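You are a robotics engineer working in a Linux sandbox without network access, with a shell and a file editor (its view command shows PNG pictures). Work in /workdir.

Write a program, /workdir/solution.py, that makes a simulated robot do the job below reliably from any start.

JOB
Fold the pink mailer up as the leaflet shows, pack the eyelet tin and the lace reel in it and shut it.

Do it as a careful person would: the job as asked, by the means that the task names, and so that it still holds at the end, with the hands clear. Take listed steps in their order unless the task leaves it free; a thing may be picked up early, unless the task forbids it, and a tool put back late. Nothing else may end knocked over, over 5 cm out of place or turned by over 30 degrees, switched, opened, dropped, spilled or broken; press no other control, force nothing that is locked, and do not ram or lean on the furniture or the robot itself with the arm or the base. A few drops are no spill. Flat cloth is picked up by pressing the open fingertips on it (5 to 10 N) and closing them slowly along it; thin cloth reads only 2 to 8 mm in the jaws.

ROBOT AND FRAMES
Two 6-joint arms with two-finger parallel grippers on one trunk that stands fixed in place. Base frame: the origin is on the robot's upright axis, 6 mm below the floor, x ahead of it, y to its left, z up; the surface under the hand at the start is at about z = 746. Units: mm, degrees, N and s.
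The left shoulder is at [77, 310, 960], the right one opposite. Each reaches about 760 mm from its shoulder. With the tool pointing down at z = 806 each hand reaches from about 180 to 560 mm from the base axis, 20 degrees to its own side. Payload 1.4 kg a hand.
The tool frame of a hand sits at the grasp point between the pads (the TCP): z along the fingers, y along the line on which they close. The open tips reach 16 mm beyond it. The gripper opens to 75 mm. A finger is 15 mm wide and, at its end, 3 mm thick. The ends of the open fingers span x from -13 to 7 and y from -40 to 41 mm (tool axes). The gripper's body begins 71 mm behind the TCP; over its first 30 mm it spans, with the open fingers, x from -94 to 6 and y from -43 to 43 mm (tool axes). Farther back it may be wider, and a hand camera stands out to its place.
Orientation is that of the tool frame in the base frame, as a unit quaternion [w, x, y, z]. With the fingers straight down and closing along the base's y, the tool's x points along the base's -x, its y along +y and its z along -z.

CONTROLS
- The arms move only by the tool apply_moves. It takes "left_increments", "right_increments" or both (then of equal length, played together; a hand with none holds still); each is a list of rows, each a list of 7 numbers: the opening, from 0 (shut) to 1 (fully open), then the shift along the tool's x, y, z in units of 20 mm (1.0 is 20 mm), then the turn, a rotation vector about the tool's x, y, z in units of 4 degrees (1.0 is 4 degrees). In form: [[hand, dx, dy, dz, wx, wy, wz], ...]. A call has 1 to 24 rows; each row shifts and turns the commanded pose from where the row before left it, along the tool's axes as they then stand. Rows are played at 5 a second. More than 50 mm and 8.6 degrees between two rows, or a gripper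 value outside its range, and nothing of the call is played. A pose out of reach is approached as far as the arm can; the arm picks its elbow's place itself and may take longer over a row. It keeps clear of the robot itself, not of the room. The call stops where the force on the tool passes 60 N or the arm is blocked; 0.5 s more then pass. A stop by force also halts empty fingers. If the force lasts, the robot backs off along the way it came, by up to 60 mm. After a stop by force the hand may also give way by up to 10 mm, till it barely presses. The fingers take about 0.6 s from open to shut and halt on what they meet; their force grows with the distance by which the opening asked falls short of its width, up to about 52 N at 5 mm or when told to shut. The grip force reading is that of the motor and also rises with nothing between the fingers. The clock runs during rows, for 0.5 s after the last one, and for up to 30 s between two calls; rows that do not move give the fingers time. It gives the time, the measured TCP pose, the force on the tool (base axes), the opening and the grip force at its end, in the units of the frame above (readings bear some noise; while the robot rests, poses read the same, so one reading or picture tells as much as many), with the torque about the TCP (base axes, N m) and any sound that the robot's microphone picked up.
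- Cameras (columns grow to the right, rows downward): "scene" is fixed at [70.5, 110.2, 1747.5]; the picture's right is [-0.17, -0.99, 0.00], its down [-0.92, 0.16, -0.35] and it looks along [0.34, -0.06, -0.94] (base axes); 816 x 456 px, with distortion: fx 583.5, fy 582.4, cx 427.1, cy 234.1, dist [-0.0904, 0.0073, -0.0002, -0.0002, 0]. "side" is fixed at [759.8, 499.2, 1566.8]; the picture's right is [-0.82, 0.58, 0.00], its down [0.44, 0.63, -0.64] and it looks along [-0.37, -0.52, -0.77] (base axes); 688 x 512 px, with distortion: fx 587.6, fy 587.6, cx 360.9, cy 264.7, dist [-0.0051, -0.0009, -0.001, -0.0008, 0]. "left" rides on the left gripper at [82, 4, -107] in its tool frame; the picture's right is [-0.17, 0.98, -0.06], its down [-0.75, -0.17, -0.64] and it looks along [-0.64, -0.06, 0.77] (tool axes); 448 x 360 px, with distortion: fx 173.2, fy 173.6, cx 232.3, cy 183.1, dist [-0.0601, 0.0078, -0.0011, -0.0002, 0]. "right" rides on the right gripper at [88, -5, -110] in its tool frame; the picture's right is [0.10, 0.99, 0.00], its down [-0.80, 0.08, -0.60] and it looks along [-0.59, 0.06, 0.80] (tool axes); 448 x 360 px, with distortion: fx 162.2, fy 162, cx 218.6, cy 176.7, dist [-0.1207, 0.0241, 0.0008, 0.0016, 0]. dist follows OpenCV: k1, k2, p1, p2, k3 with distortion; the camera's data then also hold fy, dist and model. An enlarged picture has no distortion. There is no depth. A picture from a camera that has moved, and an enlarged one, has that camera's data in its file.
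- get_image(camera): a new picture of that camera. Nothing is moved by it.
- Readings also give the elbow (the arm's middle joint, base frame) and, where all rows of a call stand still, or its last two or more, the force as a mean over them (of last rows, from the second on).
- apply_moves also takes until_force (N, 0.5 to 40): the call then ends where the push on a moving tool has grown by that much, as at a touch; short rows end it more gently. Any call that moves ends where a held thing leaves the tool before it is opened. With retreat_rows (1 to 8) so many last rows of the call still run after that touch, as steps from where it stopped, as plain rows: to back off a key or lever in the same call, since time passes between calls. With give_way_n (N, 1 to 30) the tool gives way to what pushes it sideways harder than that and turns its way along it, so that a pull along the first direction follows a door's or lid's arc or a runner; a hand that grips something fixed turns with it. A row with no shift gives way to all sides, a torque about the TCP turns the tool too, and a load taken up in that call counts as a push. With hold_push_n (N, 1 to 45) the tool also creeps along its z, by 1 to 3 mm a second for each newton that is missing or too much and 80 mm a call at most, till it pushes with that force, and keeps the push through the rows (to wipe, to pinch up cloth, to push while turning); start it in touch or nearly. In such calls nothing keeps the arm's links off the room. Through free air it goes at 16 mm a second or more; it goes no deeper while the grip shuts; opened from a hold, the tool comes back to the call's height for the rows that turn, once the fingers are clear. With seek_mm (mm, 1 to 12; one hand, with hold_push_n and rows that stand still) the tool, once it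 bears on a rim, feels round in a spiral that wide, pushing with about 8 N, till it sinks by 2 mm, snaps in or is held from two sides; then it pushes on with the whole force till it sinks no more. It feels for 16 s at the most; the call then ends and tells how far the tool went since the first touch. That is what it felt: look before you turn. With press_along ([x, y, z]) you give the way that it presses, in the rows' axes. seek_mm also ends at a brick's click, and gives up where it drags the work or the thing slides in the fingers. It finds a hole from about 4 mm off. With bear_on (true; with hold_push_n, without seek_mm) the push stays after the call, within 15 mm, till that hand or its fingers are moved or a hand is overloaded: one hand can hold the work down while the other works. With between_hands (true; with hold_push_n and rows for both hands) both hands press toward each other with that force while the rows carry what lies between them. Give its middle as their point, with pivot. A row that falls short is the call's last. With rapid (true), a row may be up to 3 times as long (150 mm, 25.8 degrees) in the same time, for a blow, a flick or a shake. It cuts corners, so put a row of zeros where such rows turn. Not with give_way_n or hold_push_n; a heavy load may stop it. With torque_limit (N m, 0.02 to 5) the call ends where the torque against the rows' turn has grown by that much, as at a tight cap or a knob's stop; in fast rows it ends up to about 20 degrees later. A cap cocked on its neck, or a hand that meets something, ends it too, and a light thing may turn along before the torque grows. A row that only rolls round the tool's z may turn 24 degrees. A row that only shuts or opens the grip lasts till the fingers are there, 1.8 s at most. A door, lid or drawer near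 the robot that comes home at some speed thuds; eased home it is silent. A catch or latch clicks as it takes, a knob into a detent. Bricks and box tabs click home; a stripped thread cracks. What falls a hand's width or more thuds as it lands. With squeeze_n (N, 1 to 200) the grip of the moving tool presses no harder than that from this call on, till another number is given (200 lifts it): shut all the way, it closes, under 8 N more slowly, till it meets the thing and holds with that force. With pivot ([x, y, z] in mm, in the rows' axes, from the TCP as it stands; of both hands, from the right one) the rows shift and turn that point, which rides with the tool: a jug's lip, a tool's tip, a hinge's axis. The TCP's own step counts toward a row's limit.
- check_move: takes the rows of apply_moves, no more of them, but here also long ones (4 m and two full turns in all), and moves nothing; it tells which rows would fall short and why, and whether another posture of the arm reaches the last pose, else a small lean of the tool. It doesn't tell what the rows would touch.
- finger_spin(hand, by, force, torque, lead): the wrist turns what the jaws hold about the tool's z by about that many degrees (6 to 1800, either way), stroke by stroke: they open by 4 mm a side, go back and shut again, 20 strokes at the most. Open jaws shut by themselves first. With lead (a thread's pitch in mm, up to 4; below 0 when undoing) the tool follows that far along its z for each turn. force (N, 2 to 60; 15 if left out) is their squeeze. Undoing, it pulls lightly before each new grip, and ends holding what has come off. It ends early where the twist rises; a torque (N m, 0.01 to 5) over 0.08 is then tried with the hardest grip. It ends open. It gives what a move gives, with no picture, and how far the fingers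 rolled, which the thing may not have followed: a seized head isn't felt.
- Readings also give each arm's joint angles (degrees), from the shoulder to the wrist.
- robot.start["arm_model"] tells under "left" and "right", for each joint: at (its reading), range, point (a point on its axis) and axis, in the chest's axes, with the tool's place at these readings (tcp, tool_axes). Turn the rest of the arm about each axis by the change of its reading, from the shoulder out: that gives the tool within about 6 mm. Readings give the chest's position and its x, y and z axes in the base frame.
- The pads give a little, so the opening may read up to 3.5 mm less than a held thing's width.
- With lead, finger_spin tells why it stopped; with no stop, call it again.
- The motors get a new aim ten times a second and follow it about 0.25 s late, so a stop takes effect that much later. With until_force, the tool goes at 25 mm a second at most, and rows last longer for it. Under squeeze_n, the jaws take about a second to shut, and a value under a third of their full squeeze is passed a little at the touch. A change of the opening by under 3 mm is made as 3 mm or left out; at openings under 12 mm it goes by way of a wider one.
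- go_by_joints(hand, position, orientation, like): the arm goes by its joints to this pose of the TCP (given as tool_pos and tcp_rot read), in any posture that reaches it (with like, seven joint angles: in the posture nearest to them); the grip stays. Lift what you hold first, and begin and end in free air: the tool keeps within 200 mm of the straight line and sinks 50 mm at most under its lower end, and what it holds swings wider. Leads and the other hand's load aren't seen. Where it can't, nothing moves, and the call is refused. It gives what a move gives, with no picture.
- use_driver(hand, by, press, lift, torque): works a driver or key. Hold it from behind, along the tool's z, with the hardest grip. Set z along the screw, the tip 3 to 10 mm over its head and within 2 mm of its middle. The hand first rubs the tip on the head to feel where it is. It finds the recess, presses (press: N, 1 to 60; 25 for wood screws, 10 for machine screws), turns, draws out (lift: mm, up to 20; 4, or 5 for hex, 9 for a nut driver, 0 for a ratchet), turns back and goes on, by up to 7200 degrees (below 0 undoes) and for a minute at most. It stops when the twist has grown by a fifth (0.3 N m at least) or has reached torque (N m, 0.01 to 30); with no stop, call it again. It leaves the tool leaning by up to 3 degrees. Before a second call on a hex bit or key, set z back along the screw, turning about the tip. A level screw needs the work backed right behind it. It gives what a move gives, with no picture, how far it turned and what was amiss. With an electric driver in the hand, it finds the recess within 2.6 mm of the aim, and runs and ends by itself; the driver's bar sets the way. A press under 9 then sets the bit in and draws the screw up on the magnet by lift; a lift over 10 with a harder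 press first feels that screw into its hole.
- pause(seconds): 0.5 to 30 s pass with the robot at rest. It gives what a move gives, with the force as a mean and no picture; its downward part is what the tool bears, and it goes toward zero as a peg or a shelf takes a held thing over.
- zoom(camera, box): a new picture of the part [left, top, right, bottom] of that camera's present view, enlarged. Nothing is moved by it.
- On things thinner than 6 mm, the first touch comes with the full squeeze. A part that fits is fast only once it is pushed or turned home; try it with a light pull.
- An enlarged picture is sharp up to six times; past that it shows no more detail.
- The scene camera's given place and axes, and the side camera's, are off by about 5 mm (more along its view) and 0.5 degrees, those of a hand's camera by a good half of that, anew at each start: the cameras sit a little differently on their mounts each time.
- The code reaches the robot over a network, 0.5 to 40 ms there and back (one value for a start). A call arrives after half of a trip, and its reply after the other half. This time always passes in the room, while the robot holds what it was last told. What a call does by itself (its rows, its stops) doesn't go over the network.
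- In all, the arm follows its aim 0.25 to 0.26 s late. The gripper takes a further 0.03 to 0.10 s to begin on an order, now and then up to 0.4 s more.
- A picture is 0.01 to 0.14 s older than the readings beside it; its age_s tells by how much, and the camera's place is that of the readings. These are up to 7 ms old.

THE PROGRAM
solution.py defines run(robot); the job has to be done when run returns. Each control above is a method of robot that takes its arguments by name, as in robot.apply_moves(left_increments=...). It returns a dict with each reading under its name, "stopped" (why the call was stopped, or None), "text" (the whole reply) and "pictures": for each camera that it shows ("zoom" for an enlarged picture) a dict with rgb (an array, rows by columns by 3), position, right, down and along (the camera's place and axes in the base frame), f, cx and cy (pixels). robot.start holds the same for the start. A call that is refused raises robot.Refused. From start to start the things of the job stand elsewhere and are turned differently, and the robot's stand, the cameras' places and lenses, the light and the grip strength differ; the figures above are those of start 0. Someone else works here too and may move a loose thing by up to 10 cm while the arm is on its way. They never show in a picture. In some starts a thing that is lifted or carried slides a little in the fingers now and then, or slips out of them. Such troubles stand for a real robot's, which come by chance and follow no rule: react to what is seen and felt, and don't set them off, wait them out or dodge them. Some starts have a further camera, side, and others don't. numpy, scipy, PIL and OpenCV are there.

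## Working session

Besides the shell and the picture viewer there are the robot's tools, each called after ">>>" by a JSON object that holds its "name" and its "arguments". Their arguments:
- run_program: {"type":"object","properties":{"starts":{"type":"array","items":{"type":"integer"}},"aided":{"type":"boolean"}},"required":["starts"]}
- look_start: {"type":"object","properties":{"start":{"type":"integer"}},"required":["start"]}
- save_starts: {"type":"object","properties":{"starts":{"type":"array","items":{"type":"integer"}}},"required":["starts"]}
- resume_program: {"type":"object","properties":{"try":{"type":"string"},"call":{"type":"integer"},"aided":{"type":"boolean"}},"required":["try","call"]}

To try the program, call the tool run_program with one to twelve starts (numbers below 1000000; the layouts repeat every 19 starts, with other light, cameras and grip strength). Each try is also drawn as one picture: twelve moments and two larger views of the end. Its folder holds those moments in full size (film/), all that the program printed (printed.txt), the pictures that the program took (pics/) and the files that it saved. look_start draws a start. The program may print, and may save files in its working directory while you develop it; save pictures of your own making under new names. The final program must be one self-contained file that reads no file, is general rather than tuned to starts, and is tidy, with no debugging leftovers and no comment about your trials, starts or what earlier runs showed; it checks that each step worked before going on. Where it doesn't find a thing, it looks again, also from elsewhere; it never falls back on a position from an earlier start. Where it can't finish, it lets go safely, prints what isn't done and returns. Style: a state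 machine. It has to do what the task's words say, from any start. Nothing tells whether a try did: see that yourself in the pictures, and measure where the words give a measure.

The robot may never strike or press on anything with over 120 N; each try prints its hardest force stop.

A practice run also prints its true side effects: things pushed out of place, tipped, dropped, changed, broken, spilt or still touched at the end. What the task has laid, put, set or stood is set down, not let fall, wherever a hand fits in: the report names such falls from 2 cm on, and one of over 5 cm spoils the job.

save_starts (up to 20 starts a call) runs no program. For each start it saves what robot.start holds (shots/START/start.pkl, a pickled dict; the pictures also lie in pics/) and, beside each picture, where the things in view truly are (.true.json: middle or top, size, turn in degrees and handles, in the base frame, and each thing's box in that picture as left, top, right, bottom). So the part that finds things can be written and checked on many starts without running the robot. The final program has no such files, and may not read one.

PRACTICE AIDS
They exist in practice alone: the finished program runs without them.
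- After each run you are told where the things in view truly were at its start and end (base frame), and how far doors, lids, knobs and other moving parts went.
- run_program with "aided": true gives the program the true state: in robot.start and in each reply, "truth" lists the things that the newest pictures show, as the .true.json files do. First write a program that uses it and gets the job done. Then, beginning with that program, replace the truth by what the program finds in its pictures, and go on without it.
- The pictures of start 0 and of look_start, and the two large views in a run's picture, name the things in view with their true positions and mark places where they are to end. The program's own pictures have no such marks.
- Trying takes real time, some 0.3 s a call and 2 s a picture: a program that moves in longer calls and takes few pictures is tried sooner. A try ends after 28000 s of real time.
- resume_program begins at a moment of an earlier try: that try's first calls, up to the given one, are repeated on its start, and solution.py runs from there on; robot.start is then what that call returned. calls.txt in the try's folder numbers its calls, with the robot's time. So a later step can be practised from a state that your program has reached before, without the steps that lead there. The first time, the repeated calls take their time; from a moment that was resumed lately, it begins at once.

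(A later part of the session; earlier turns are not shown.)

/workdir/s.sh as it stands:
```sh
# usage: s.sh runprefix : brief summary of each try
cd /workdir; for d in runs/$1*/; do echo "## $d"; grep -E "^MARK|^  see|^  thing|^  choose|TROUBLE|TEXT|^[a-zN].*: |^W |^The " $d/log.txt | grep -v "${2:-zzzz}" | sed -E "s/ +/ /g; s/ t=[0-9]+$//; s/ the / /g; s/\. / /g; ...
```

```bash
cd /workdir && sh s.sh 070 | cut -c1-220 | head -220
```

```text
## runs/070_start4/

0 find blankW [-1.2 -5.7 7.6] [434.8 -16.6 750.6] 9 thing 52 reel 0.89 [ 616 -180] 0 err [1 2] thing 52 tin 0.75 [682 291] 61 err [-3 0] => (435,-17,9)  thing 57 tin 0.28 [558 314] 55 err [-127 23] thing 57 tin 0.57 [683
58 move lace reel aside set_aside R h10 l30 w50 a0 to [ 510 -280] 8 thing 65 reel 0.93 [ 617 -181] -1 err [2 1] => (435,-17,9)  thing 79 reel 0.45 [ 508 -275] -3 err [2 2] thing 79 reel 0.64 [ 508 -278] 1 err [ 2 -0] thi
81 look for things thing 83 reel 0.81 [ 508 -276] 0 err [2 2] => (435,-17,9)  thing 88 reel 0.54 [ 505 -277] 2 err [-1 1] thing 88 reel 0.63 [ 509 -280] 7 err [ 3 -2] thing 88 reel 0.40 [ 506 -278] 0 err [ 1 -1] thing 89
90 look for things thing 92 reel 0.81 [ 508 -276] -0 err [2 2] => (435,-17,9)  thing 97 reel 0.60 [ 510 -273] 2 err [4 5] thing 97 reel 0.60 [ 509 -280] -4 err [ 3 -2] thing 97 reel 0.37 [ 507 -278] -4 err [ 1 -0] thing 
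99 look for things thing 101 reel 0.81 [ 508 -276] 0 err [2 2] => (435,-17,9)  thing 106 reel 0.56 [ 505 -277] 1 err [-1 1] thing 106 reel 0.59 [ 509 -280] -1 err [ 3 -2] thing 106 reel 0.48 [ 504 -279] -6 err [-2 -1] th
108 shift mailer shift_mailer ((L outer, 0, 115), (R outer, 0, -115)) => (368,-29,0)  thing 124 tin 0.26 [553 248] 139 err [-133 -43] thing 124 tin 0.36 [707 326] 36 err [22 36] thing 124 tin 0.54 [680 285] 64 err [-5 -5
125 fold L back ear => (369,-30,-0) lbe=106 thing 143 tin 0.21 [621 195] 137 err [-65 -95] thing 143 tin 0.48 [744 217] 171 err [ 59 -73] thing 143 tin 0.55 [679 284] 63 err [-6 -7] thing 144 tin 0.75 [683 291] 61 err [-
144 look for things thing 146 reel 0.81 [ 508 -276] -1 err [2 2] => (369,-29,-0)  thing 151 tin 0.21 [612 205] 137 err [-74 -86] thing 151 tin 0.44 [746 211] 175 err [ 60 -80] thing 151 tin 0.55 [682 284] 54 err [-4 -7] 
152 fold R back ear => (370,-30,-0) rbe=104 thing 169 tin 0.24 [587 225] 140 err [-98 -66] thing 169 tin 0.34 [678 178] 132 err [ -8 -113] thing 169 tin 0.56 [681 284] 53 err [-4 -7] thing 170 tin 0.75 [683 291] 61 err [
170 raise back wall => (369,-31,-1) back=23 rbe=94 thing 182 tin 0.24 [622 198] 138 err [-64 -93] thing 182 tin 0.34 [596 400] 10 err [-90 110] thing 182 tin 0.53 [682 285] 63 err [-4 -6] thing 183 tin 0.75 [682 291] 61 
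183 raise back wall => (368,-32,-1) back=39 thing 195 tin 0.21 [569 228] 52 err [-117 -63] thing 195 tin 0.31 [631 347] 28 err [-54 57] thing 195 tin 0.35 [649 327] 158 err [-36 37] thing 196 tin 0.75 [682 291] 61 err [-
196 lift front wall => (380,-30,0) base=1 front=8 TRUE lw=0 thing 207 tin 0.25 [554 247] 141 err [-131 -44] thing 207 tin 0.33 [595 398] 14 err [-90 107] thing 207 tin 0.28 [639 341] 48 err [-47 50] thing 208 tin 0.74 [6
208 lift front walllift front wall: R fingers missed cardTROUBLE 28.7 0.0 [(raise_front_wall, pinch(body, arm, None, 22)), (pinch, "raise Trouble(fthe {arm.hand} fingers missed card)")] => (382,-31,1) base=42 front=45 rt
220 shift mailer shift_mailer ((L wing, 160, 90), (R wing, 160, -90)) m=-27 => (382,-31,0) POSE [14 -1 33] -0 tilt 42 thing 237 tin 0.23 [596 263] 136 err [-90 -28] thing 237 tin 0.54 [685 291] 59 err [-1 1] thing 237 ti
238 shift mailer shift_mailer ((L wing, 160, 90), (R wing, 160, -90)) m=-27 => (382,-32,1) POSE [13 0 33] -1 tilt 42 thing 255 tin 0.25 [644 219] 140 err [-42 -72] thing 255 tin 0.53 [682 292] 58 err [-4 2] thing 255 tin
256 shift mailer shift_mailer ((L wing, 160, 90), (R wing, 160, -90)) m=-27 => (382,-31,0) POSE [14 -1 33] -0 tilt 42 thing 273 tin 0.24 [653 213] 140 err [-32 -78] thing 273 tin 0.52 [683 292] 58 err [-2 1] thing 273 ti
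274 stand front wall up => (372,-33,1) front=219 back=74 lfe=20 rfe=20 ro=-6 TRUE lo=0 rfe=-1 POSE [10 1 0] -1 tilt 0 thing 286 tin 0.23 [630 198] 142 err [-56 -92] thing 286 tin 0.44 [751 328] 41 err [65 38] thing 286 t
287 fold R front earfold R front ear: L fingers missed cardTROUBLE 0.0 0.0 [(fold_front_ear, hold_front_wall(job, holder)), (hold_front_wall, pinch(job.body, arm, None)), (pinch, "raise Trouble(fthe {arm.hand} fingers mi
297 shift mailer shift_mailer Lshift mailer: L fingers missed cardTROUBLE 0.0 26.1 [(shift_mailer, slide_by_front_wall(job, spot, arm)), (slide_by_front_wall, hold_front_wall(job, arm)), (hold_front_wall, pinch(job.body,
313 look for things thing 315 reel 0.61 [ 509 -279] -5 err [ 3 -1] thing 316 reel 0.63 [ 508 -278] 3 err [ 2 -0] thing 317 reel 0.38 [221 506] 2 err [-285 783] thing 318 reel 0.39 [389 460] 1 err [-117 738] thing 319 ree
337 shift mailer shift_mailer Lshift mailer: L fingers missed cardTROUBLE 0.0 73.9 [(shift_mailer, slide_by_front_wall(job, spot, arm)), (slide_by_front_wall, hold_front_wall(job, arm)), (hold_front_wall, pinch(job.body,
352 shift mailer shift_mailer L m=-2 TEXT 353 [stops so far: 1, hardest at 70 N, stopped in row 13 (L hand): force on tool passed its limit at 70 N (the readings are from after stop); commanded pose is now me]shift maile
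361 fold R front ear TEXT 362 [stops so far: 2, hardest at 70 N, stopped in row 12 (L hand): force on tool passed its limit at 70 N (the readings are from after stop); commanded pose is now me]fold R front ear: stopped i
368 shift mailer shift_mailer L m=-1 TEXT 369 [stops so far: 3, hardest at 74 N, stopped in row 13 (L hand): force on tool passed its limit at 74 N (the readings are from after stop); commanded pose is now me]shift maile
377 shift mailer shift_mailer L m=0 TEXT 378 [stops so far: 4, hardest at 74 N, stopped in row 12 (L hand): force on tool passed its limit at 69 N (the readings are from after stop); commanded pose is now me]shift mailer
386 shift mailer shift_mailer L m=-2 TEXT 387 [stops so far: 5, hardest at 74 N, stopped in row 13 (L hand): force on tool passed its limit at 71 N (the readings are from after stop); commanded pose is now me]shift maile
395 fold R front ear TEXT 396 [stops so far: 6, hardest at 74 N, stopped in row 13 (L hand): force on tool passed its limit at 70 N (the readings are from after stop); commanded pose is now me]fold R front ear: stopped i
402 shift mailer shift_mailer L m=-1 TEXT 403 [stops so far: 7, hardest at 74 N, stopped in row 13 (L hand): force on tool passed its limit at 71 N (the readings are from after stop); commanded pose is now me]shift maile
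411 shift mailer shift_mailer L m=-2 TEXT 412 [stops so far: 8, hardest at 74 N, stopped in row 13 (L hand): force on tool passed its limit at 68 N (the readings are from after stop); commanded pose is now me]shift maile
420 shift mailer shift_mailer L m=-2 TEXT 421 [stops so far: 9, hardest at 74 N, stopped in row 13 (L hand): force on tool passed its limit at 71 N (the readings are from after stop); commanded pose is now me]shift maile
429 fold R front ear TEXT 430 [stops so far: 10, hardest at 74 N, stopped in row 13 (L hand): force on tool passed its limit at 69 N (the readings are from after stop); commanded pose is now me]fold R front ear: stopped 
436 end
left: ['fold the right front ear'] front=66 back=36 lbe=102 rbe=89
## runs/070_start7/

0 find blankfind blank: R hand would come too near chestTROUBLE 0.0 0.0 [(survey, model = calibrate_arm(job.body, arm, blank)), (calibrate_arm, arm.to(tip, rotation, TIP, grip=0, pace=40, swing=8))]
38 find blankfind blank: R hand would come too near chestTROUBLE 0.0 0.0 [(survey, model = calibrate_arm(job.body, arm, blank)), (calibrate_arm, arm.to(tip, rotation, TIP, grip=0, pace=40, swing=8))]
74 find blankfind blank: R hand would come too near chestTROUBLE 0.0 0.0 [(survey, model = calibrate_arm(job.body, arm, blank)), (calibrate_arm, arm.to(tip, rotation, TIP, grip=0, pace=40, swing=8))]
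110 find blankfind blank: R hand would come too near chestTROUBLE 0.0 0.0 [(survey, model = calibrate_arm(job.body, arm, blank)), (calibrate_arm, arm.to(tip, rotation, TIP, grip=0, pace=40, swing=8))]Not done: find blank
146 end
left: ['find the blank'] 
## runs/070_start9/

0 find blankW [ 3.6 0.4 -6.3] [ 333 -178.7 730.7] -17 thing 52 reel 0.91 [ 503 -406] 0 err [ 1 -0] thing 52 tin 0.76 [515 -27] 96 err [-2 1] => (333,-179,-17)  best_spot (340,-30,5)
57 move eyelet tin aside set_aside R h97 l30 w41 a0 to [ 620 -330] 1 thing 64 tin 0.84 [518 -28] 97 err [ 1 -0] => (333,-179,-17)  best_spot (340,-30,5)
78 shift mailer shift_mailer ((L outer, 0, 115), (R outer, 0, -115)) => (336,-124,-12) ri=14 best_spot (340,-30,5)
95 shift mailer shift_mailer ((L outer, 0, 115), (R outer, 0, -115)) => (336,-106,-10)  best_spot (340,-30,5)
111 shift mailer shift_mailer ((L outer, 0, 115), (R outer, 0, -115)) => (335,-96,-9)  best_spot (340,-30,5)
127 fold L back ear => (335,-97,-9) lbe=-2 ro=-10 TRUE ro=0 best_spot (330,-30,0)
142 shift mailer shift_mailer ((L outer, 0, 115), (R outer, 0, -115)) m=9 => (335,-94,-8) TRUE ro=-0 best_spot (340,-30,5)
158 shift mailer shift_mailer ((L outer, 0, 115), (R outer, 0, -115)) => (335,-91,-8) ro=-2 best_spot (330,-30,0)
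174 shift mailer shift_mailer ((L outer, 0, 115), (R outer, 0, -115)) m=9 => (335,-89,-7) ro=-14 TRUE ro=-0 best_spot (330,-30,0)
190 fold L back ear => (334,-89,-8) lbe=-0 TRUE ro=0 best_spot (330,-30,0)
206 shift mailer shift_mailer ((L outer, 0, 115), (R outer, 0, -115)) m=9 => (334,-87,-7) TRUE ro=-0 best_spot (330,-30,0)
222 shift mailer shift_mailer ((L outer, 0, 115), (R outer, 0, -115)) m=9 => (334,-84,-6) TRUE ro=-0 best_spot (340,-30,5)
238 shift mailer shift_mailer ((L outer, 0, 115), (R outer, 0, -115)) => (334,-82,-6) TRUE ro=-0 best_spot (340,-30,5)
254 fold L back ear => (334,-82,-6) lbe=-2 TRUE ro=0 best_spot (330,-30,0)
270 shift mailer shift_mailer ((L outer, 0, 115), (R outer, 0, -115)) => (334,-80,-6) TRUE ro=-0 best_spot (330,-30,0)
285 shift mailer shift_mailer ((L outer, 0, 115), (R outer, 0, -115)) m=9 => (333,-80,-6) TRUE ro=-0 best_spot (340,-30,5)
301 shift mailer shift_mailer ((L outer, 0, 115), (R outer, 0, -115)) => (334,-78,-6) TRUE ro=-0 best_spot (330,-30,0)
317 fold L back ear => (334,-77,-6) lbe=-2 TRUE ro=0 best_spot (340,-30,5)
333 shift mailer shift_mailer ((L outer, 0, 115), (R outer, 0, -115)) => (334,-77,-6) TRUE ro=-0 best_spot (330,-30,0)
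348 shift mailer shift_mailer ((L outer, 0, 115), (R outer, 0, -115)) m=9 => (334,-76,-6) TRUE ro=-0 best_spot (330,-30,0)
364 shift mailer shift_mailer ((L outer, 0, 115), (R outer, 0, -115)) m=9 => (333,-75,-6) TRUE ro=-0 best_spot (340,-30,5)
380 fold L back ear => (334,-75,-6) lbe=-1 TRUE ro=0 best_spot (330,-30,0)
397 shift mailer shift_mailer ((L outer, 0, 115), (R outer, 0, -115)) => (333,-74,-5) TRUE ro=-0 best_spot (330,-30,0)
411 shift mailer shift_mailer ((L outer, 0, 115), (R outer, 0, -115)) m=9 => (333,-71,-5) TRUE ro=-0 best_spot (340,-30,5)
427 shift mailer shift_mailer ((L outer, 0, 115), (R outer, 0, -115)) => (333,-71,-5) TRUE ro=-0 best_spot (330,-30,0)
444 fold L back ear => (333,-70,-5) lbe=-0 TRUE ro=0Not done: fold L back ear, fold R back ear, raise back wall, lift front wall, stand front wall up, fold R front ear, fold L front ear, raise L outer wall, lock L inner 
460 end
left: ['fold the left back ear'] 
## runs/070_start95/

0 find blankW [-4.3 -1.1 2.2] [329.8 -15.4 750.2] -11 thing 52 reel 0.89 [ 432 -223] -0 err [0 0] thing 52 tin 0.82 [506 217] 138 err [1 1] => (330,-15,-11)  best_spot (350,-10,0)
57 shift mailer shift_mailer ((L outer, 0, 115), (R outer, 0, -115)) => (330,-16,-11)  best_spot (350,-10,0)
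73 shift mailer shift_mailer ((L outer, 0, 115), (R outer, 0, -115)) => (329,-16,-11)  best_spot (350,-10,0)
90 shift mailer shift_mailer ((L outer, 0, 115), (R outer, 0, -115)) => (329,-16,-11)  best_spot (350,-10,0)
107 fold L back ear => (330,-16,-11) lbe=105
124 fold R back ear => (330,-16,-11) rbe=102 best_spot (370,-30,0)
143 move lace reel aside set_aside R h13 l30 w48 a0 to [ 500 -290] 9 thing 150 reel 0.80 [ 430 -223] -2 err [-1 0] => (330,-16,-11)  best_spot (370,-30,0)
164 shift mailer shift_mailer ((L outer, 0, 115), (R outer, 0, -115)) => (330,-15,-11)  best_spot (370,-30,0)
180 shift mailer shift_mailer ((L outer, 0, 115), (R outer, 0, -115)) => (330,-16,-11)  best_spot (370,-30,0)
196 shift mailer shift_mailer ((L outer, 0, 115), (R outer, 0, -115)) => (330,-16,-11)  best_spot (370,-30,0)
212 raise back wall => (330,-16,-11) back=20 rbe=94 best_spot (370,-30,0)
224 shift mailer shift_mailer ((L outer, 0, 115), (R outer, 0, -115)) => (330,-16,-11)  best_spot (370,-30,0)
240 shift mailer shift_mailer ((L outer, 0, 115), (R outer, 0, -115)) => (330,-16,-11) TRUE rw=0 best_spot (370,-30,0)
256 shift mailer shift_mailer ((L outer, 0, 115), (R outer, 0, -115)) => (330,-16,-11) TRUE rw=0 best_spot (370,-30,0)
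272 raise back wall => (330,-16,-11) back=36 TRUE rw=0
284 lift front wall => (333,-17,-10) base=-3 front=34 best_spot (400,-30,-5)
295 shift mailer shift_mailer ((L outer, 0, 115), (R outer, 0, -115)) => (332,-17,-10) rfe=16 best_spot (400,-30,-5)
311 shift mailer shift_mailer ((L outer, 0, 115), (R outer, 0, -115)) => (332,-17,-10)  best_spot (400,-30,-5)
327 shift mailer shift_mailer ((L outer, 0, 115), (R outer, 0, -115)) => (332,-16,-10) TRUE lw=0 best_spot (400,-30,-5)
343 stand front wall upstand front wall up: R hand would come too near chestTROUBLE 29.4 22.1 [(fold_front_wall, push_over(job.body, arm, Hinge((-49, -30), (-1, 0), 61.5), along(arm, ), (push_over, arm.to(edge + 12 * way
351 shift mailer shift_mailer ((L outer, 0, 115), (R outer, 0, -115)) => (332,-17,-10) TRUE lw=0 best_spot (390,-30,0)
367 shift mailer shift_mailer ((L outer, 0, 115), (R outer, 0, -115)) => (332,-16,-10) TRUE lw=0 best_spot (390,-30,0)
384 shift mailer shift_mailer ((L outer, 0, 115), (R outer, 0, -115)) => (333,-17,-10) TRUE lw=0 best_spot (390,-30,0)
401 stand front wall upstand front wall up: R hand would come too near chestTROUBLE 29.4 22.1 [(fold_front_wall, push_over(job.body, arm, Hinge((-49, -30), (-1, 0), 61.5), along(arm, ), (push_over, arm.to(edge + 12 * way
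409 shift mailer shift_mailer ((L outer, 0, 115), (R outer, 0, -115)) => (332,-16,-10) TRUE lw=0 rw=0 best_spot (390,-30,0)
425 shift mailer shift_mailer ((L outer, 0, 115), (R outer, 0, -115)) => (333,-17,-10) TRUE lw=0 rw=0 best_spot (390,-30,0)
442 shift mailer shift_mailer ((L outer, 0, 115), (R outer, 0, -115)) => (333,-17,-10) TRUE lw=0 rw=0 best_spot (390,-30,0)
459 stand front wall upstand front wall up: R hand would come too near chestTROUBLE 30.0 22.1 [(fold_front_wall, push_over(job.body, arm, Hinge((-49, -30), (-1, 0), 61.5), along(arm, ), (push_over, arm.to(edge + 12 * way
467 shift mailer shift_mailer ((L outer, 0, 115), (R outer, 0, -115)) => (333,-17,-10) TRUE lw=0 rw=0 best_spot (390,-30,0)
483 shift mailer shift_mailer ((L outer, 0, 115), (R outer, 0, -115)) => (333,-17,-10) TRUE lw=0 rw=0 best_spot (390,-30,0)
500 shift mailer shift_mailer ((L outer, 0, 115), (R outer, 0, -115)) => (333,-17,-10) TRUE lw=0 rw=0 best_spot (390,-30,0)
517 stand front wall upstand front wall up: R hand would come too near chestTROUBLE 29.7 22.1 [(fold_front_wall, push_over(job.body, arm, Hinge((-49, -30), (-1, 0), 61.5), along(arm, ), (push_over, arm.to(edge + 12 * way
525 end
left: ['stand the front wall up'] front=45 back=39 lbe=102 rbe=91
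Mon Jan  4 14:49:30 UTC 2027
```

```bash
cd /workdir && wc -l src/* dbg/* && cat s.sh t.sh p.sh mk.sh ml.sh && cat src/z_run.py
```

```text
  128 src/a_kin.py
   64 src/b_card.py
  142 src/c_see.py
  114 src/c_tfit.py
  114 src/c_utable.py
  226 src/d_arm.py
   77 src/e_cal.py
  140 src/g_job.py
  428 src/h_fold.py
  339 src/i_room.py
  114 src/j_lid.py
  144 src/z_run.py
  121 dbg/dbg.py
 2151 total
# usage: s.sh runprefix : brief summary of each try
cd /workdir; for d in runs/$1*/; do echo "## $d"; grep -E "^MARK|^  see|^  thing|^  choose|TROUBLE|TEXT|^[a-zN].*: |^W |^The " $d/log.txt | grep -v "${2:-zzzz}" | sed -E "s/ +/ /g; s/ t=[0-9]+$//; s/ the / /g; s/\. / /g; s/\.\]/]/g; s/ m=10//; s/ [0-9]s$//; s/choose //; s/'//g; s/left/L/g; s/right/R/g; s/see [0-9]+/=>/" | cut -c1-260 | awk '/^MARK/{printf "\n%s",substr($0,6);next}{printf "%s",$0}END{print ""}'; tail -3 $d/printed.txt; done; date
# usage: t.sh try from to : trace between two marks
cd /workdir; sed -n "/^MARK $2 /,/^MARK $3 /p" runs/$1/log.txt | cut -c1-220 | sed -E 's/[lr][fb]e=(8[7-9]|9[0-2])\b ?//g; s/([lr]o|front|back)=(89|90|91)\b ?//g; s/[lr]t=(79|8[0-7])\b [lr]i=(9[3-9]|100)\b ?//g; s/ +/ /g; s/\.0\b//g; s/\. / /g'
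# usage: p.sh dir cols w pattern first count
cd /workdir; python3 tools/mont.py v/m.png $2 $3 $(ls runs/$1*/pics/*.png | grep -E "$4" | tail -n $5 | head -n ${6:-99})
# usage: mk.sh "<cfg dict>" [mark.pkl] [extra.py]
cd /workdir; python3 - "$1" "$2" > /tmp/res.py <<'PY'
import sys
print('\nCFG=dict(%s)'%sys.argv[1]); print('RESUME=',repr(open(sys.argv[2],'rb').read()) if sys.argv[2] else None)
PY
cat src/*.py /tmp/res.py dbg/dbg.py $3 > solution.py; python3 tools/mock2.py 2>&1 | grep -v '\^\^' | tail -${N:-25}; date
cd /workdir; for k in $*; do echo $k; done | xargs -P2 -I{} sh -c 'Q=1 python3 tools/mock2.py {} > /tmp/m{}.txt 2>&1'; for k in $*; do printf "$k: "; grep -v "inner!': -1}\|^end\|^left: \[\]\|^mock\|^shift\|^move" /tmp/m$k.txt | sed 's/  choose //;s/shift_mailer.*m=/shift m=/;s/ m=10//;s/ [0-3]s$//;s/best_spot //' | tr -d "'" | uniq | tr '\n' ';'; echo; done


# ---------------------------------------------------------------- the state machine

# What a state does, how to tell that it is done, the creases that it moves, how often it is tried,
# and for how many states from this one on the mailer's place is chosen.
State = namedtuple('State', 'act done moves tries plans', defaults=((), 4, 1))


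def at_least(**least):
    return lambda job: all(job.angles[name] >= angle for name, angle in least.items())


def either(*tests):
    return lambda job: any(test(job) for test in tests)


def side_states(hand):
    """The states that fold one side of the mailer, with the hand of that side."""
    def by_hand(act):
        return lambda job: act(job, job.body.arms[hand])

    def folded(panel, angle, or_else):
        return either(at_least(**{f'{hand} {panel}': angle}), or_else), [f'{hand} {panel}']

    def creased(job):
        return job.angles[wall[1]] + job.angles[wall[2]] >= (25 if job.angles[wall[0]] >= 35 else 75)

    wall = [f'{hand} {panel}' for panel in ('outer', 'top', 'inner')]
    locked = at_least(**{wall[0]: 82})
    return {
        'back ear': State(by_hand(fold_back_ear), *folded('back ear', 75, at_least(back=20)), 6),
        'front ear': State(by_hand(fold_front_ear), *folded('front ear', 62, creased)),
        'outer wall': State(by_hand(lift_side_wall), either(creased, locked), wall),
        'inner wall': State(by_hand(lock_side_wall), locked, wall + ['back'], 5),
        'wing': State(by_hand(fold_wing), *folded('wing', 84, at_least(flap=25))),
    }


def packing(name):
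    return State(lambda job: pack(job, name), lambda job: name in job.packed, tries=7, plans=0)


LEFT, RIGHT = side_states('left'), side_states('right')
STATES = {
    'find the blank': State(survey, lambda job: job.mailer is not None, plans=0),
    'fold the left back ear': LEFT['back ear']._replace(plans=4),
    'fold the right back ear': RIGHT['back ear'],
    'raise the back wall': State(raise_back_wall, either(at_least(back=31), at_least(front=30)), ['back'], 5),
    'lift the front wall': State(raise_front_wall, at_least(front=30), ['base', 'front']),
    'stand the front wall up': State(fold_front_wall, at_least(front=74), ['front'], plans=7),
    'fold the right front ear': RIGHT['front ear'],
    'fold the left front ear': LEFT['front ear'],
    'raise the left outer wall': LEFT['outer wall'],
    'lock the left inner wall': LEFT['inner wall'],
    'raise the right outer wall': RIGHT['outer wall'],
    'lock the right inner wall': RIGHT['inner wall'],
    'pack the eyelet tin': packing('eyelet tin'),
    'pack the lace reel': packing('lace reel'),
    'fold the left wing': LEFT['wing'],
    'fold the right wing': RIGHT['wing'],
    'crease the tuck flap': State(crease_flap, at_least(flap=38), ['flap']),
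    'shut the lid': State(tuck_flap, at_least(lid=86, flap=80), ['lid', 'flap']),
}


def states_left(job):
    return [name for name, state in STATES.items() if not state.done(job)]


def unless_done(state):
    return lambda job: state.done(job) or state.act(job)


def preparations(job, state, failures):
    """The names and acts of what has to come before a state: finding things, moving them aside, shifting the mailer."""
    if job.mailer is not None and not all(job.things.values()):
        yield 'look for the things', seek_things
    if not state.plans:
        return
    coming = [STATES[name] for name in states_left(job)[:1 if failures else state.plans]]
    rehearsal = Rehearsal(job, *(unless_done(later) for later in coming for _ in range(2) if later.plans))
    spot, back = job.mailer, inverse(job.mailer)
    if (margin := rehearsal.margin()) < 4 + 3 * failures:
        better, better_margin = best_spot(job, rehearsal)
        spot = better if better_margin > margin + 3 else spot
    card = job.card()
    low = card[card[:, 2] < job.table.height + THING_HEIGHT + 6]
    zone = np.vstack([apply(spot @ back, rehearsal.low_points()), *(apply(pose @ back, low) for pose in way_to(job, spot, 8))])
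    for name, thing in job.loose_things().items():
        behind_lid = job.angles['back'] < 60 and abs(thing.place[1] - HOME[1]) < 170
        if behind_lid or np.linalg.norm((zone - thing.place)[:, :2], axis=1).min() < THING_RADIUS[name] + 4:
            yield f'move the {name} aside', lambda job, name=name: set_aside(job, name, np.vstack([zone, low]))
    if spot is not job.mailer:
        yield 'shift the mailer', lambda job: shift_mailer(job, spot)


def let_go(job):
    """Eases both hands off whatever they touch, and draws them back and up."""
    body = job.body
    for _ in range(3):
        with contextlib.suppress(Trouble, job.robot.Refused):
            body.forget_moves()
            for arm in body.arms.values():
                arm.to(point=TIP, grip=max(arm.width + 7, 26), rows=3)
                with contextlib.suppress(Trouble):
                    arm.by(-40 * arm.goal[:3, 2] @ arm.work[:3, :3], pace=10)
                with contextlib.suppress(Trouble):
                    arm.by(70 * EZ)
            body.play(squeeze_n=200)
            return


def perform(job, name, act, moves):
    """Carries an act out and looks at what came of it."""
    try:
        act(job)
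        job.look(moves)
    except (Trouble, job.robot.Refused) as trouble:
        print(f'{name}: {trouble}')
        let_go(job)
        if job.mailer is not None:
            with contextlib.suppress(Trouble, job.robot.Refused):
                job.look(moves)


def work(job):
    """The machine's state is always the first one that the cameras don't show as done."""
    tries = Counter()
    while (left := states_left(job)) and tries[name := left[0]] < STATES[name].tries:
        state = STATES[name]
        for step, act in preparations(job, state, tries[name]):
            if tries[name, tries[name], step] < 3:
                tries[name, tries[name], step] += 1
                perform(job, step, act, ())
                break
        else:
            tries[name] += 1
            perform(job, name, state.act, state.moves)
    print('Not done: ' + ', '.join(left) if left else 'The mailer is folded, packed and shut.')


def run(robot):
    work(Job(robot))
```

```bash
cd /workdir && cat src/d_arm.py src/g_job.py
```

```text
# ---------------------------------------------------------------- moving the arms

TIP = vec(0, 0, 16)
NO_FORCE = vec(0, 0, 0)
STIFFNESS = vec(80, 80, 80, 10, 10, 10)
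FRICTION = vec(0.23, 0.23, 0.23, 0.42, 0.45, 0.38)
DROOP = vec(0, 0.015, 0.015, 0, 0, 0)
LINK_MASSES = (1.4, 0.9, 0.46, 0.4, 0.7)
CHEST_ROOM = 22


class Trouble(Exception):
    """A step can't go on as planned."""


def reading(reply, hand):
    w, x, y, z = reply[hand + '_tcp_rot']
    return frame(Rotation.from_quat([x, y, z, w]).as_matrix(), reply[hand + '_tool_pos'])


def blend(first, last, share, point=TIP):
    """A pose between two others, with the given point of the tool on a straight line."""
    rotation = first[:3, :3] @ turn(share * turn_of(first[:3, :3].T @ last[:3, :3]))
    return frame(rotation, (1 - share) * apply(first, point) + share * apply(last, point) - rotation @ point)


def rows_between(first, last, millimetres, degrees):
    step = inverse(first) @ last
    return int(np.ceil(max(np.linalg.norm(step[:3, 3]) / millimetres, np.linalg.norm(turn_of(step[:3, :3])) / degrees)))


def joint_torques(places, axes, point, force):
    return (np.cross(point - places, force) * axes).sum(1) / 1000


def weight_torques(hand, q):
    pose, places, axes = chain(hand, q)
    middles = [*(places[1:4] + places[2:5]) / 2, places[4], apply(pose, (-44, 0, -90))]
    return sum(joint_torques(places, axes, middle, -9.81 * mass * EZ) * (np.arange(6) <= link)
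               for link, (middle, mass) in enumerate(zip(middles, LINK_MASSES), 1))


def error_causes(hand, q, lag=np.zeros(6)):
    """What parts the true joint angles from their readings: offset, sag, play under weight, play when driven."""
    weight = weight_torques(hand, q)
    return np.array([np.ones(6), weight, np.tanh(weight / 0.05), np.tanh(lag / 0.1)])


class Arm:
    """One arm, its calibration and the moves that are queued for it."""

    def __init__(self, hand, start):
        self.hand, self.sign = hand, SIGN[hand]
        self.errors, self.stand = np.zeros((4, 6)), np.eye(4)
        self.read = self.commanded = self.aim = self.goal = reading(start, hand)
        self.mount = inverse(self.read) @ camera_pose(start['pictures'][hand])
        self.width = self.grip = min(start[hand + '_gripper_width'], 75)
        self.q, self.lead = joints_for(hand, self.read)[0], np.zeros(6)
        self.work, self.point, self.force = np.eye(4), TIP, NO_FORCE
        self.queue = []

    def joints(self):
        """The joint readings and the causes of their errors."""
        q = joints_for(self.hand, self.read)[0]
        return q, error_causes(self.hand, q, joints_for(self.hand, self.commanded)[0] - q)

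    def pose(self):
        q, causes = self.joints()
        return self.stand @ chain(self.hand, q + (self.errors * causes).sum(0))[0]

    def place(self):
        """Where the tool's working point is, in the frame of the work."""
        return apply(inverse(self.work) @ self.pose(), self.point)

    def lag(self):
        return apply(inverse(self.work) @ self.goal, self.point) - self.place()

    def joints_at(self, pose):
        return joints_for(self.hand, inverse(self.stand) @ pose)

    def holds(self, least, most):
        return least < self.width < most

    def balls(self, q):
        middles, radii = arm_balls(self.hand, q)
        return apply(self.stand, middles), radii

    def joints_near(self, pose):
        """Joint angles for a pose; at the end of its reach the hand leans a little toward the shoulder."""
        tip = apply(pose, self.point)
        axis = unit(np.cross(tip - (60, 300 * self.sign, 0), EZ))
        for lean in np.arange(0, 12, 0.5):
            q, room = self.joints_at(about(tip, lean * axis) @ pose)
            if room > 0:
                return q
        raise Trouble(f'the {self.hand} arm does not reach')

    def to(self, place=None, rotation=None, point=None, grip=None, force=NO_FORCE, pace=25, swing=7, rows=1):
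        """Queues a straight move of the working point in the frame of the work, pushing with a force at its end."""
        self.point = self.point if point is None else vec(*point)
        self.grip = self.grip if grip is None else grip
        now = inverse(self.work) @ self.goal
        place = apply(now, self.point) if place is None else vec(*place)
        rotation = now[:3, :3] if rotation is None else rotation
        first, last = self.goal, self.work @ frame(rotation, place - rotation @ self.point)
        before, after = self.force, self.work[:3, :3] @ vec(*force)
        count = max(rows, rows_between(first, last, pace, swing))
        for share in np.arange(1, count + 1) / count:
            self.add(blend(first, last, share, self.point), before + share * (after - before))

    def by(self, shift, **how):
        self.to(apply(inverse(self.work) @ self.goal, self.point) + shift, **how)

    def read_joints(self, q):
        """What the joints read where they truly have these angles, and the torques of the arm's weight."""
        causes = error_causes(self.hand, q)
        return q - (self.errors * causes).sum(0), causes[1]

    def yielding(self, q, point, force):
        """How far the soft joints give way when a point of the tool pushes with a force."""
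        pose, places, axes = chain(self.hand, q)
        return np.degrees(joint_torques(places, axes, apply(pose, point), force) / STIFFNESS)

    def add(self, goal, force):
        """Queues the command under which the arm comes to a pose and pushes with a force there."""
        q, weight = self.read_joints(self.joints_near(goal))
        friction = FRICTION + 0.055 * abs(weight)
        self.lead = np.clip(self.lead + 8 * (q - self.q), -friction, friction)
        for share in (1, 0.8, 0.6, 0.3, 0):
            aim = q + self.lead + self.yielding(q, self.point, force * (share, share, 1)) - DROOP * weight
            if chest_gap(arm_balls(self.hand, aim)) > CHEST_ROOM:
                self.goal, self.force, self.q = goal, force, q
                self.queue.append((chain(self.hand, aim)[0], self.grip, q))
                return
        raise Trouble(f'the {self.hand} hand would come too near the chest')

    def row(self, aim, grip):
        step = inverse(self.commanded) @ aim
        self.commanded = aim
        return [float(np.clip(grip / 75, 0, 1)), *step[:3, 3] / 20, *turn_of(step[:3, :3]) / 4]


class Body:
    """Both arms and the calls that move them."""

    def __init__(self, robot):
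        self.robot = robot
        self.arms = {hand: Arm(hand, robot.start) for hand in HANDS}
        self.left, self.right = self.arms.values()
        self.news = ''

    def take(self, reply):
        self.news += reply['text']
        for hand, arm in self.arms.items():
            arm.read, arm.width = reading(reply, hand), reply[hand + '_gripper_width']

    def pause(self, seconds):
        self.take(self.robot.pause(seconds=seconds))

    def check_apart(self):
        paths = [[arm.balls(2 * q - arm.read_joints(q)[0]) for *_, q in arm.queue or [(arm.q,)]] for arm in self.arms.values()]
        for row in range(max(map(len, paths))):
            if arm_gap(*(path[min(row, len(path) - 1)] for path in paths)) < -4:
                raise Trouble('the arms would meet')

    def play(self, loaded=False, **options):
        """Plays the queued moves of both arms together, and goes on where card only slipped in the fingers."""
        self.check_apart()
        while self.left.queue or self.right.queue:
            moving = [arm for arm in self.arms.values() if arm.queue]
            rows, steps = {arm.hand: [] for arm in moving}, []
            for step in range(max(len(arm.queue) for arm in moving)):
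                targets = [(arm, arm.commanded, *arm.queue[min(step, len(arm.queue) - 1)][:2]) for arm in moving]
                count = max(1, *(rows_between(first, last, 45, 8.4) for _, first, last, _ in targets))
                if len(steps) + count > 24:
                    break
                steps += [step] * count
                for arm, first, last, grip in targets:
                    rows[arm.hand] += [arm.row(blend(first, last, (k + 1) / count), grip) for k in range(count)]
            reply = self.robot.apply_moves(**{hand + '_increments': rows[hand] for hand in rows}, **options)
            self.take(reply)
            stop = re.search(r'row (\d+)', reply['stopped'] or '')
            played = steps[min(int(stop[1]), len(steps)) - 1 if stop else -1] + 1
            for arm in moving:
                arm.aim, arm.queue = arm.queue[:played][-1][0], arm.queue[played:]
            if reply['stopped']:
                options = {}
                for arm in self.arms.values():
                    arm.commanded, arm.queue = arm.read, arm.queue or [(arm.aim, arm.grip, arm.q)]
                if loaded or 'left the tool' not in reply['stopped']:
                    raise Trouble(reply['stopped'])
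            elif 'out of reach' in reply['text']:
                self.find_commanded()
                raise Trouble('an arm fell short of its aim')

    def find_commanded(self):
        """Makes the poses where the hands are the commanded ones."""
        for hand, arm in self.arms.items():
            x, y, z, w = Rotation.from_matrix(arm.read[:3, :3]).as_quat()
            arm.commanded = arm.read
            with contextlib.suppress(self.robot.Refused):
                self.take(self.robot.go_by_joints(hand=hand, position=arm.read[:3, 3].tolist(), orientation=[w, x, y, z]))

    def forget_moves(self):
        for arm in self.arms.values():
            arm.queue, arm.goal, arm.force, arm.q = [], arm.pose(), NO_FORCE, arm.joints()[0]


def sin(degrees):
    return np.sin(np.radians(degrees))


def cos(degrees):
    return np.cos(np.radians(degrees))


def across(arm, back=0, out=0):
    """The jaws close along y, the camera is toward the robot; the hand leans back and out to its own side."""
    return turn(-arm.sign * out * EX) @ turn(-back * EY) @ DOWN


def along(arm, out=0, back=0):
    """The jaws close along x, the camera is on the outside; the hand leans out to its own side and back."""
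    return turn(-back * EY) @ turn(-arm.sign * out * EX) @ turn(-arm.sign * 90 * EZ) @ DOWN


# ---------------------------------------------------------------- what the job knows

BLANK_BOX = np.array([(x, y, 0) for x in (-135, 285) for y in (-230, 230)], float)
BLANK_DOTS = np.argwhere(BLANK_PANELS[::24, ::24]) * 24
DOT_PANELS = np.r_[CUT_PANELS[::3], BLANK_PANELS[tuple(BLANK_DOTS.T)] - 1]
DOT_POINTS = np.vstack([CUT_POINTS[::3], BLANK_PLAN.xy[tuple(BLANK_DOTS.T)] @ np.eye(2, 3)])
GOOD_MATCH = 0.65


class Job:
    """The robot, and what it knows of the mailer, the table and the things to pack."""

    def __init__(self, robot):
        self.robot, self.body = robot, Body(robot)
        self.left, self.right = self.body.left, self.body.right
        self.scene_fix = np.eye(4)
        self.overview = self.mailer = self.table = None
        self.angles = dict.fromkeys(PANELS, 0.0)
        self.things = dict.fromkeys(MARKINGS)
        self.packed, self.moved_aside = {}, set()

    def other(self, arm):
        return self.body.arms[OTHER[arm.hand]]

    def set_mailer(self, pose):
        self.mailer = self.left.work = self.right.work = pose

    def card(self):
        """Points all over the mailer as it stands."""
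        return on_panels(placed_panels(self.mailer, self.angles)[DOT_PANELS], DOT_POINTS)

    def loose_things(self):
        return {name: thing for name, thing in self.things.items() if thing and name not in self.packed}

    def scene(self, points=None):
        """A new view of the scene camera, enlarged round the points if some are given."""
        if points is None:
            picture = self.robot.get_image(camera='scene')['pictures']['scene']
        else:
            picture = self.robot.zoom(camera='scene', box=self.overview.box_round(points))['pictures']['zoom']
        return View(picture, self.scene_fix @ camera_pose(picture))

    def hand_view(self, arm):
        return View(self.robot.get_image(camera=arm.hand)['pictures'][arm.hand], arm.pose() @ arm.mount)

    def stand_back(self, *arms):
        """Queues the way to where a hand is clear of the mailer and its camera watches it."""
        x, y, z = self.mailer[:3, 3]
        for arm in arms:
            arm.work = frame(origin=(np.clip(x, 300, 400), np.clip(y, -80, 80), z))
            arm.to((30, 230 * arm.sign, 130), across(arm, 0, 50), TIP, pace=40, swing=8)
            arm.work = self.mailer

    def see_mailer(self, moved):
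        """The mailer's pose and crease angles by new views, and those views."""
        views = [self.scene(apply(self.mailer, np.vstack([BLANK_BOX, (50, 0, 230)]))),
                 self.hand_view(self.left), self.hand_view(self.right)]
        evidence = [Evidence(view, self.mailer[:3, 3], view is views[0]) for view in views]
        return *fit_mailer(evidence, self.mailer, self.angles, moved), views

    def glance(self, crease):
        """Looks where the mailer has got to while a hand holds it by this panel."""
        pose, angles, _ = self.see_mailer([crease])
        if np.linalg.norm(pose[:3, 3] - self.mailer[:3, 3]) < 20:
            self.set_mailer(pose)
            self.angles[crease] = angles[crease]

    def look(self, moved=()):
        """Takes the hands clear and looks at the mailer and the things."""
        self.stand_back(self.left, self.right)
        self.body.play()
        pose, self.angles, views = self.see_mailer(moved)
        self.set_mailer(pose)
        for name, thing in self.loose_things().items():
            if not any(self.spot(name, view, thing.place, 170) for view in views):
                self.spot(name, self.scene())

    def spot(self, name, view, *near):
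        """Looks for a thing in a view, and notes where it is. Tells whether it was found."""
        thing = find_thing(view, self.table, name, *near)
        self.things[name] = thing if thing.match > GOOD_MATCH else None
        x, y, _ = apply(inverse(self.mailer), thing.place)
        if self.things[name] and abs(x) < 35 and abs(y) < 55 and min(self.angles[hand + ' outer'] for hand in HANDS) > 80:
            self.packed[name] = y
        return bool(self.things[name])


def sight_blank(job, rough):
    """The flat blank's pose as the scene camera sees it."""
    view = job.scene(apply(rough, BLANK_BOX))
    told, view.pose = view.pose, inverse(rough) @ view.pose
    if not sight_flat_blank(view, (16, 8, 5, 3, 2)):
        raise Trouble('the flat mailer is not where it was seen')
    return told @ inverse(view.pose)


def survey(job):
    """Finds the flat blank, calibrates the scene camera and both arms on it, and maps the table."""
    park(job.body, job.left, job.right)
    job.overview = job.scene()
    rough, score = find_flat_blank(job.overview, vec(400, 0), TABLE_HEIGHT)
    if score < 12:
        raise Trouble('the flat mailer is not in sight')
    seen = sight_blank(job, rough)
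    blank = frame(turn(turn_of(seen[:3, :3]) * EZ), seen[:3, 3])
    fix = blank @ inverse(seen)
    job.scene_fix, job.overview.pose = fix @ job.scene_fix, fix @ job.overview.pose
    for arm in (job.left, job.right):
        model = calibrate_arm(job.body, arm, blank)
        if abs(apply(sight_blank(job, blank), BLANK_BOX) - apply(blank, BLANK_BOX))[:, :2].max() > 3:
            raise Trouble('the flat mailer was moved')
        arm.errors, arm.stand, arm.mount = model
        job.body.forget_moves()
    job.overview = job.scene()
    job.table = Table(job.overview, blank)
    job.set_mailer(blank)
    for name in job.things:
        if job.spot(name, job.overview):
            job.table.free(job.things[name].place)


def seek_things(job):
    """Looks for missing things with the arms out of the way, then enlarged, then from the hands."""
    def views():
        park(job.body, job.left, job.right)
        yield job.scene()
        for x, y in itertools.product((330, 580), (0, 280, -280)):
            if job.overview.holds(job.overview.pixels((x, y, job.table.height))):
                yield job.scene(vec(x, y, job.table.height) + 180 * vec((1, 1, 0), (1, -1, 0), (-1, 1, 0), (-1, -1, 0)))
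        for arm in (job.left, job.right):
            for x, y in ((300, 400), (430, 380), (430, 230)):
                arm.to((x, y * arm.sign, job.table.height + 130), DOWN, TIP, 74, pace=40)
                job.body.play()
                yield job.hand_view(arm)

    for view in views():
        if all([job.things[name] or job.spot(name, view) for name in job.things]):
            return
```

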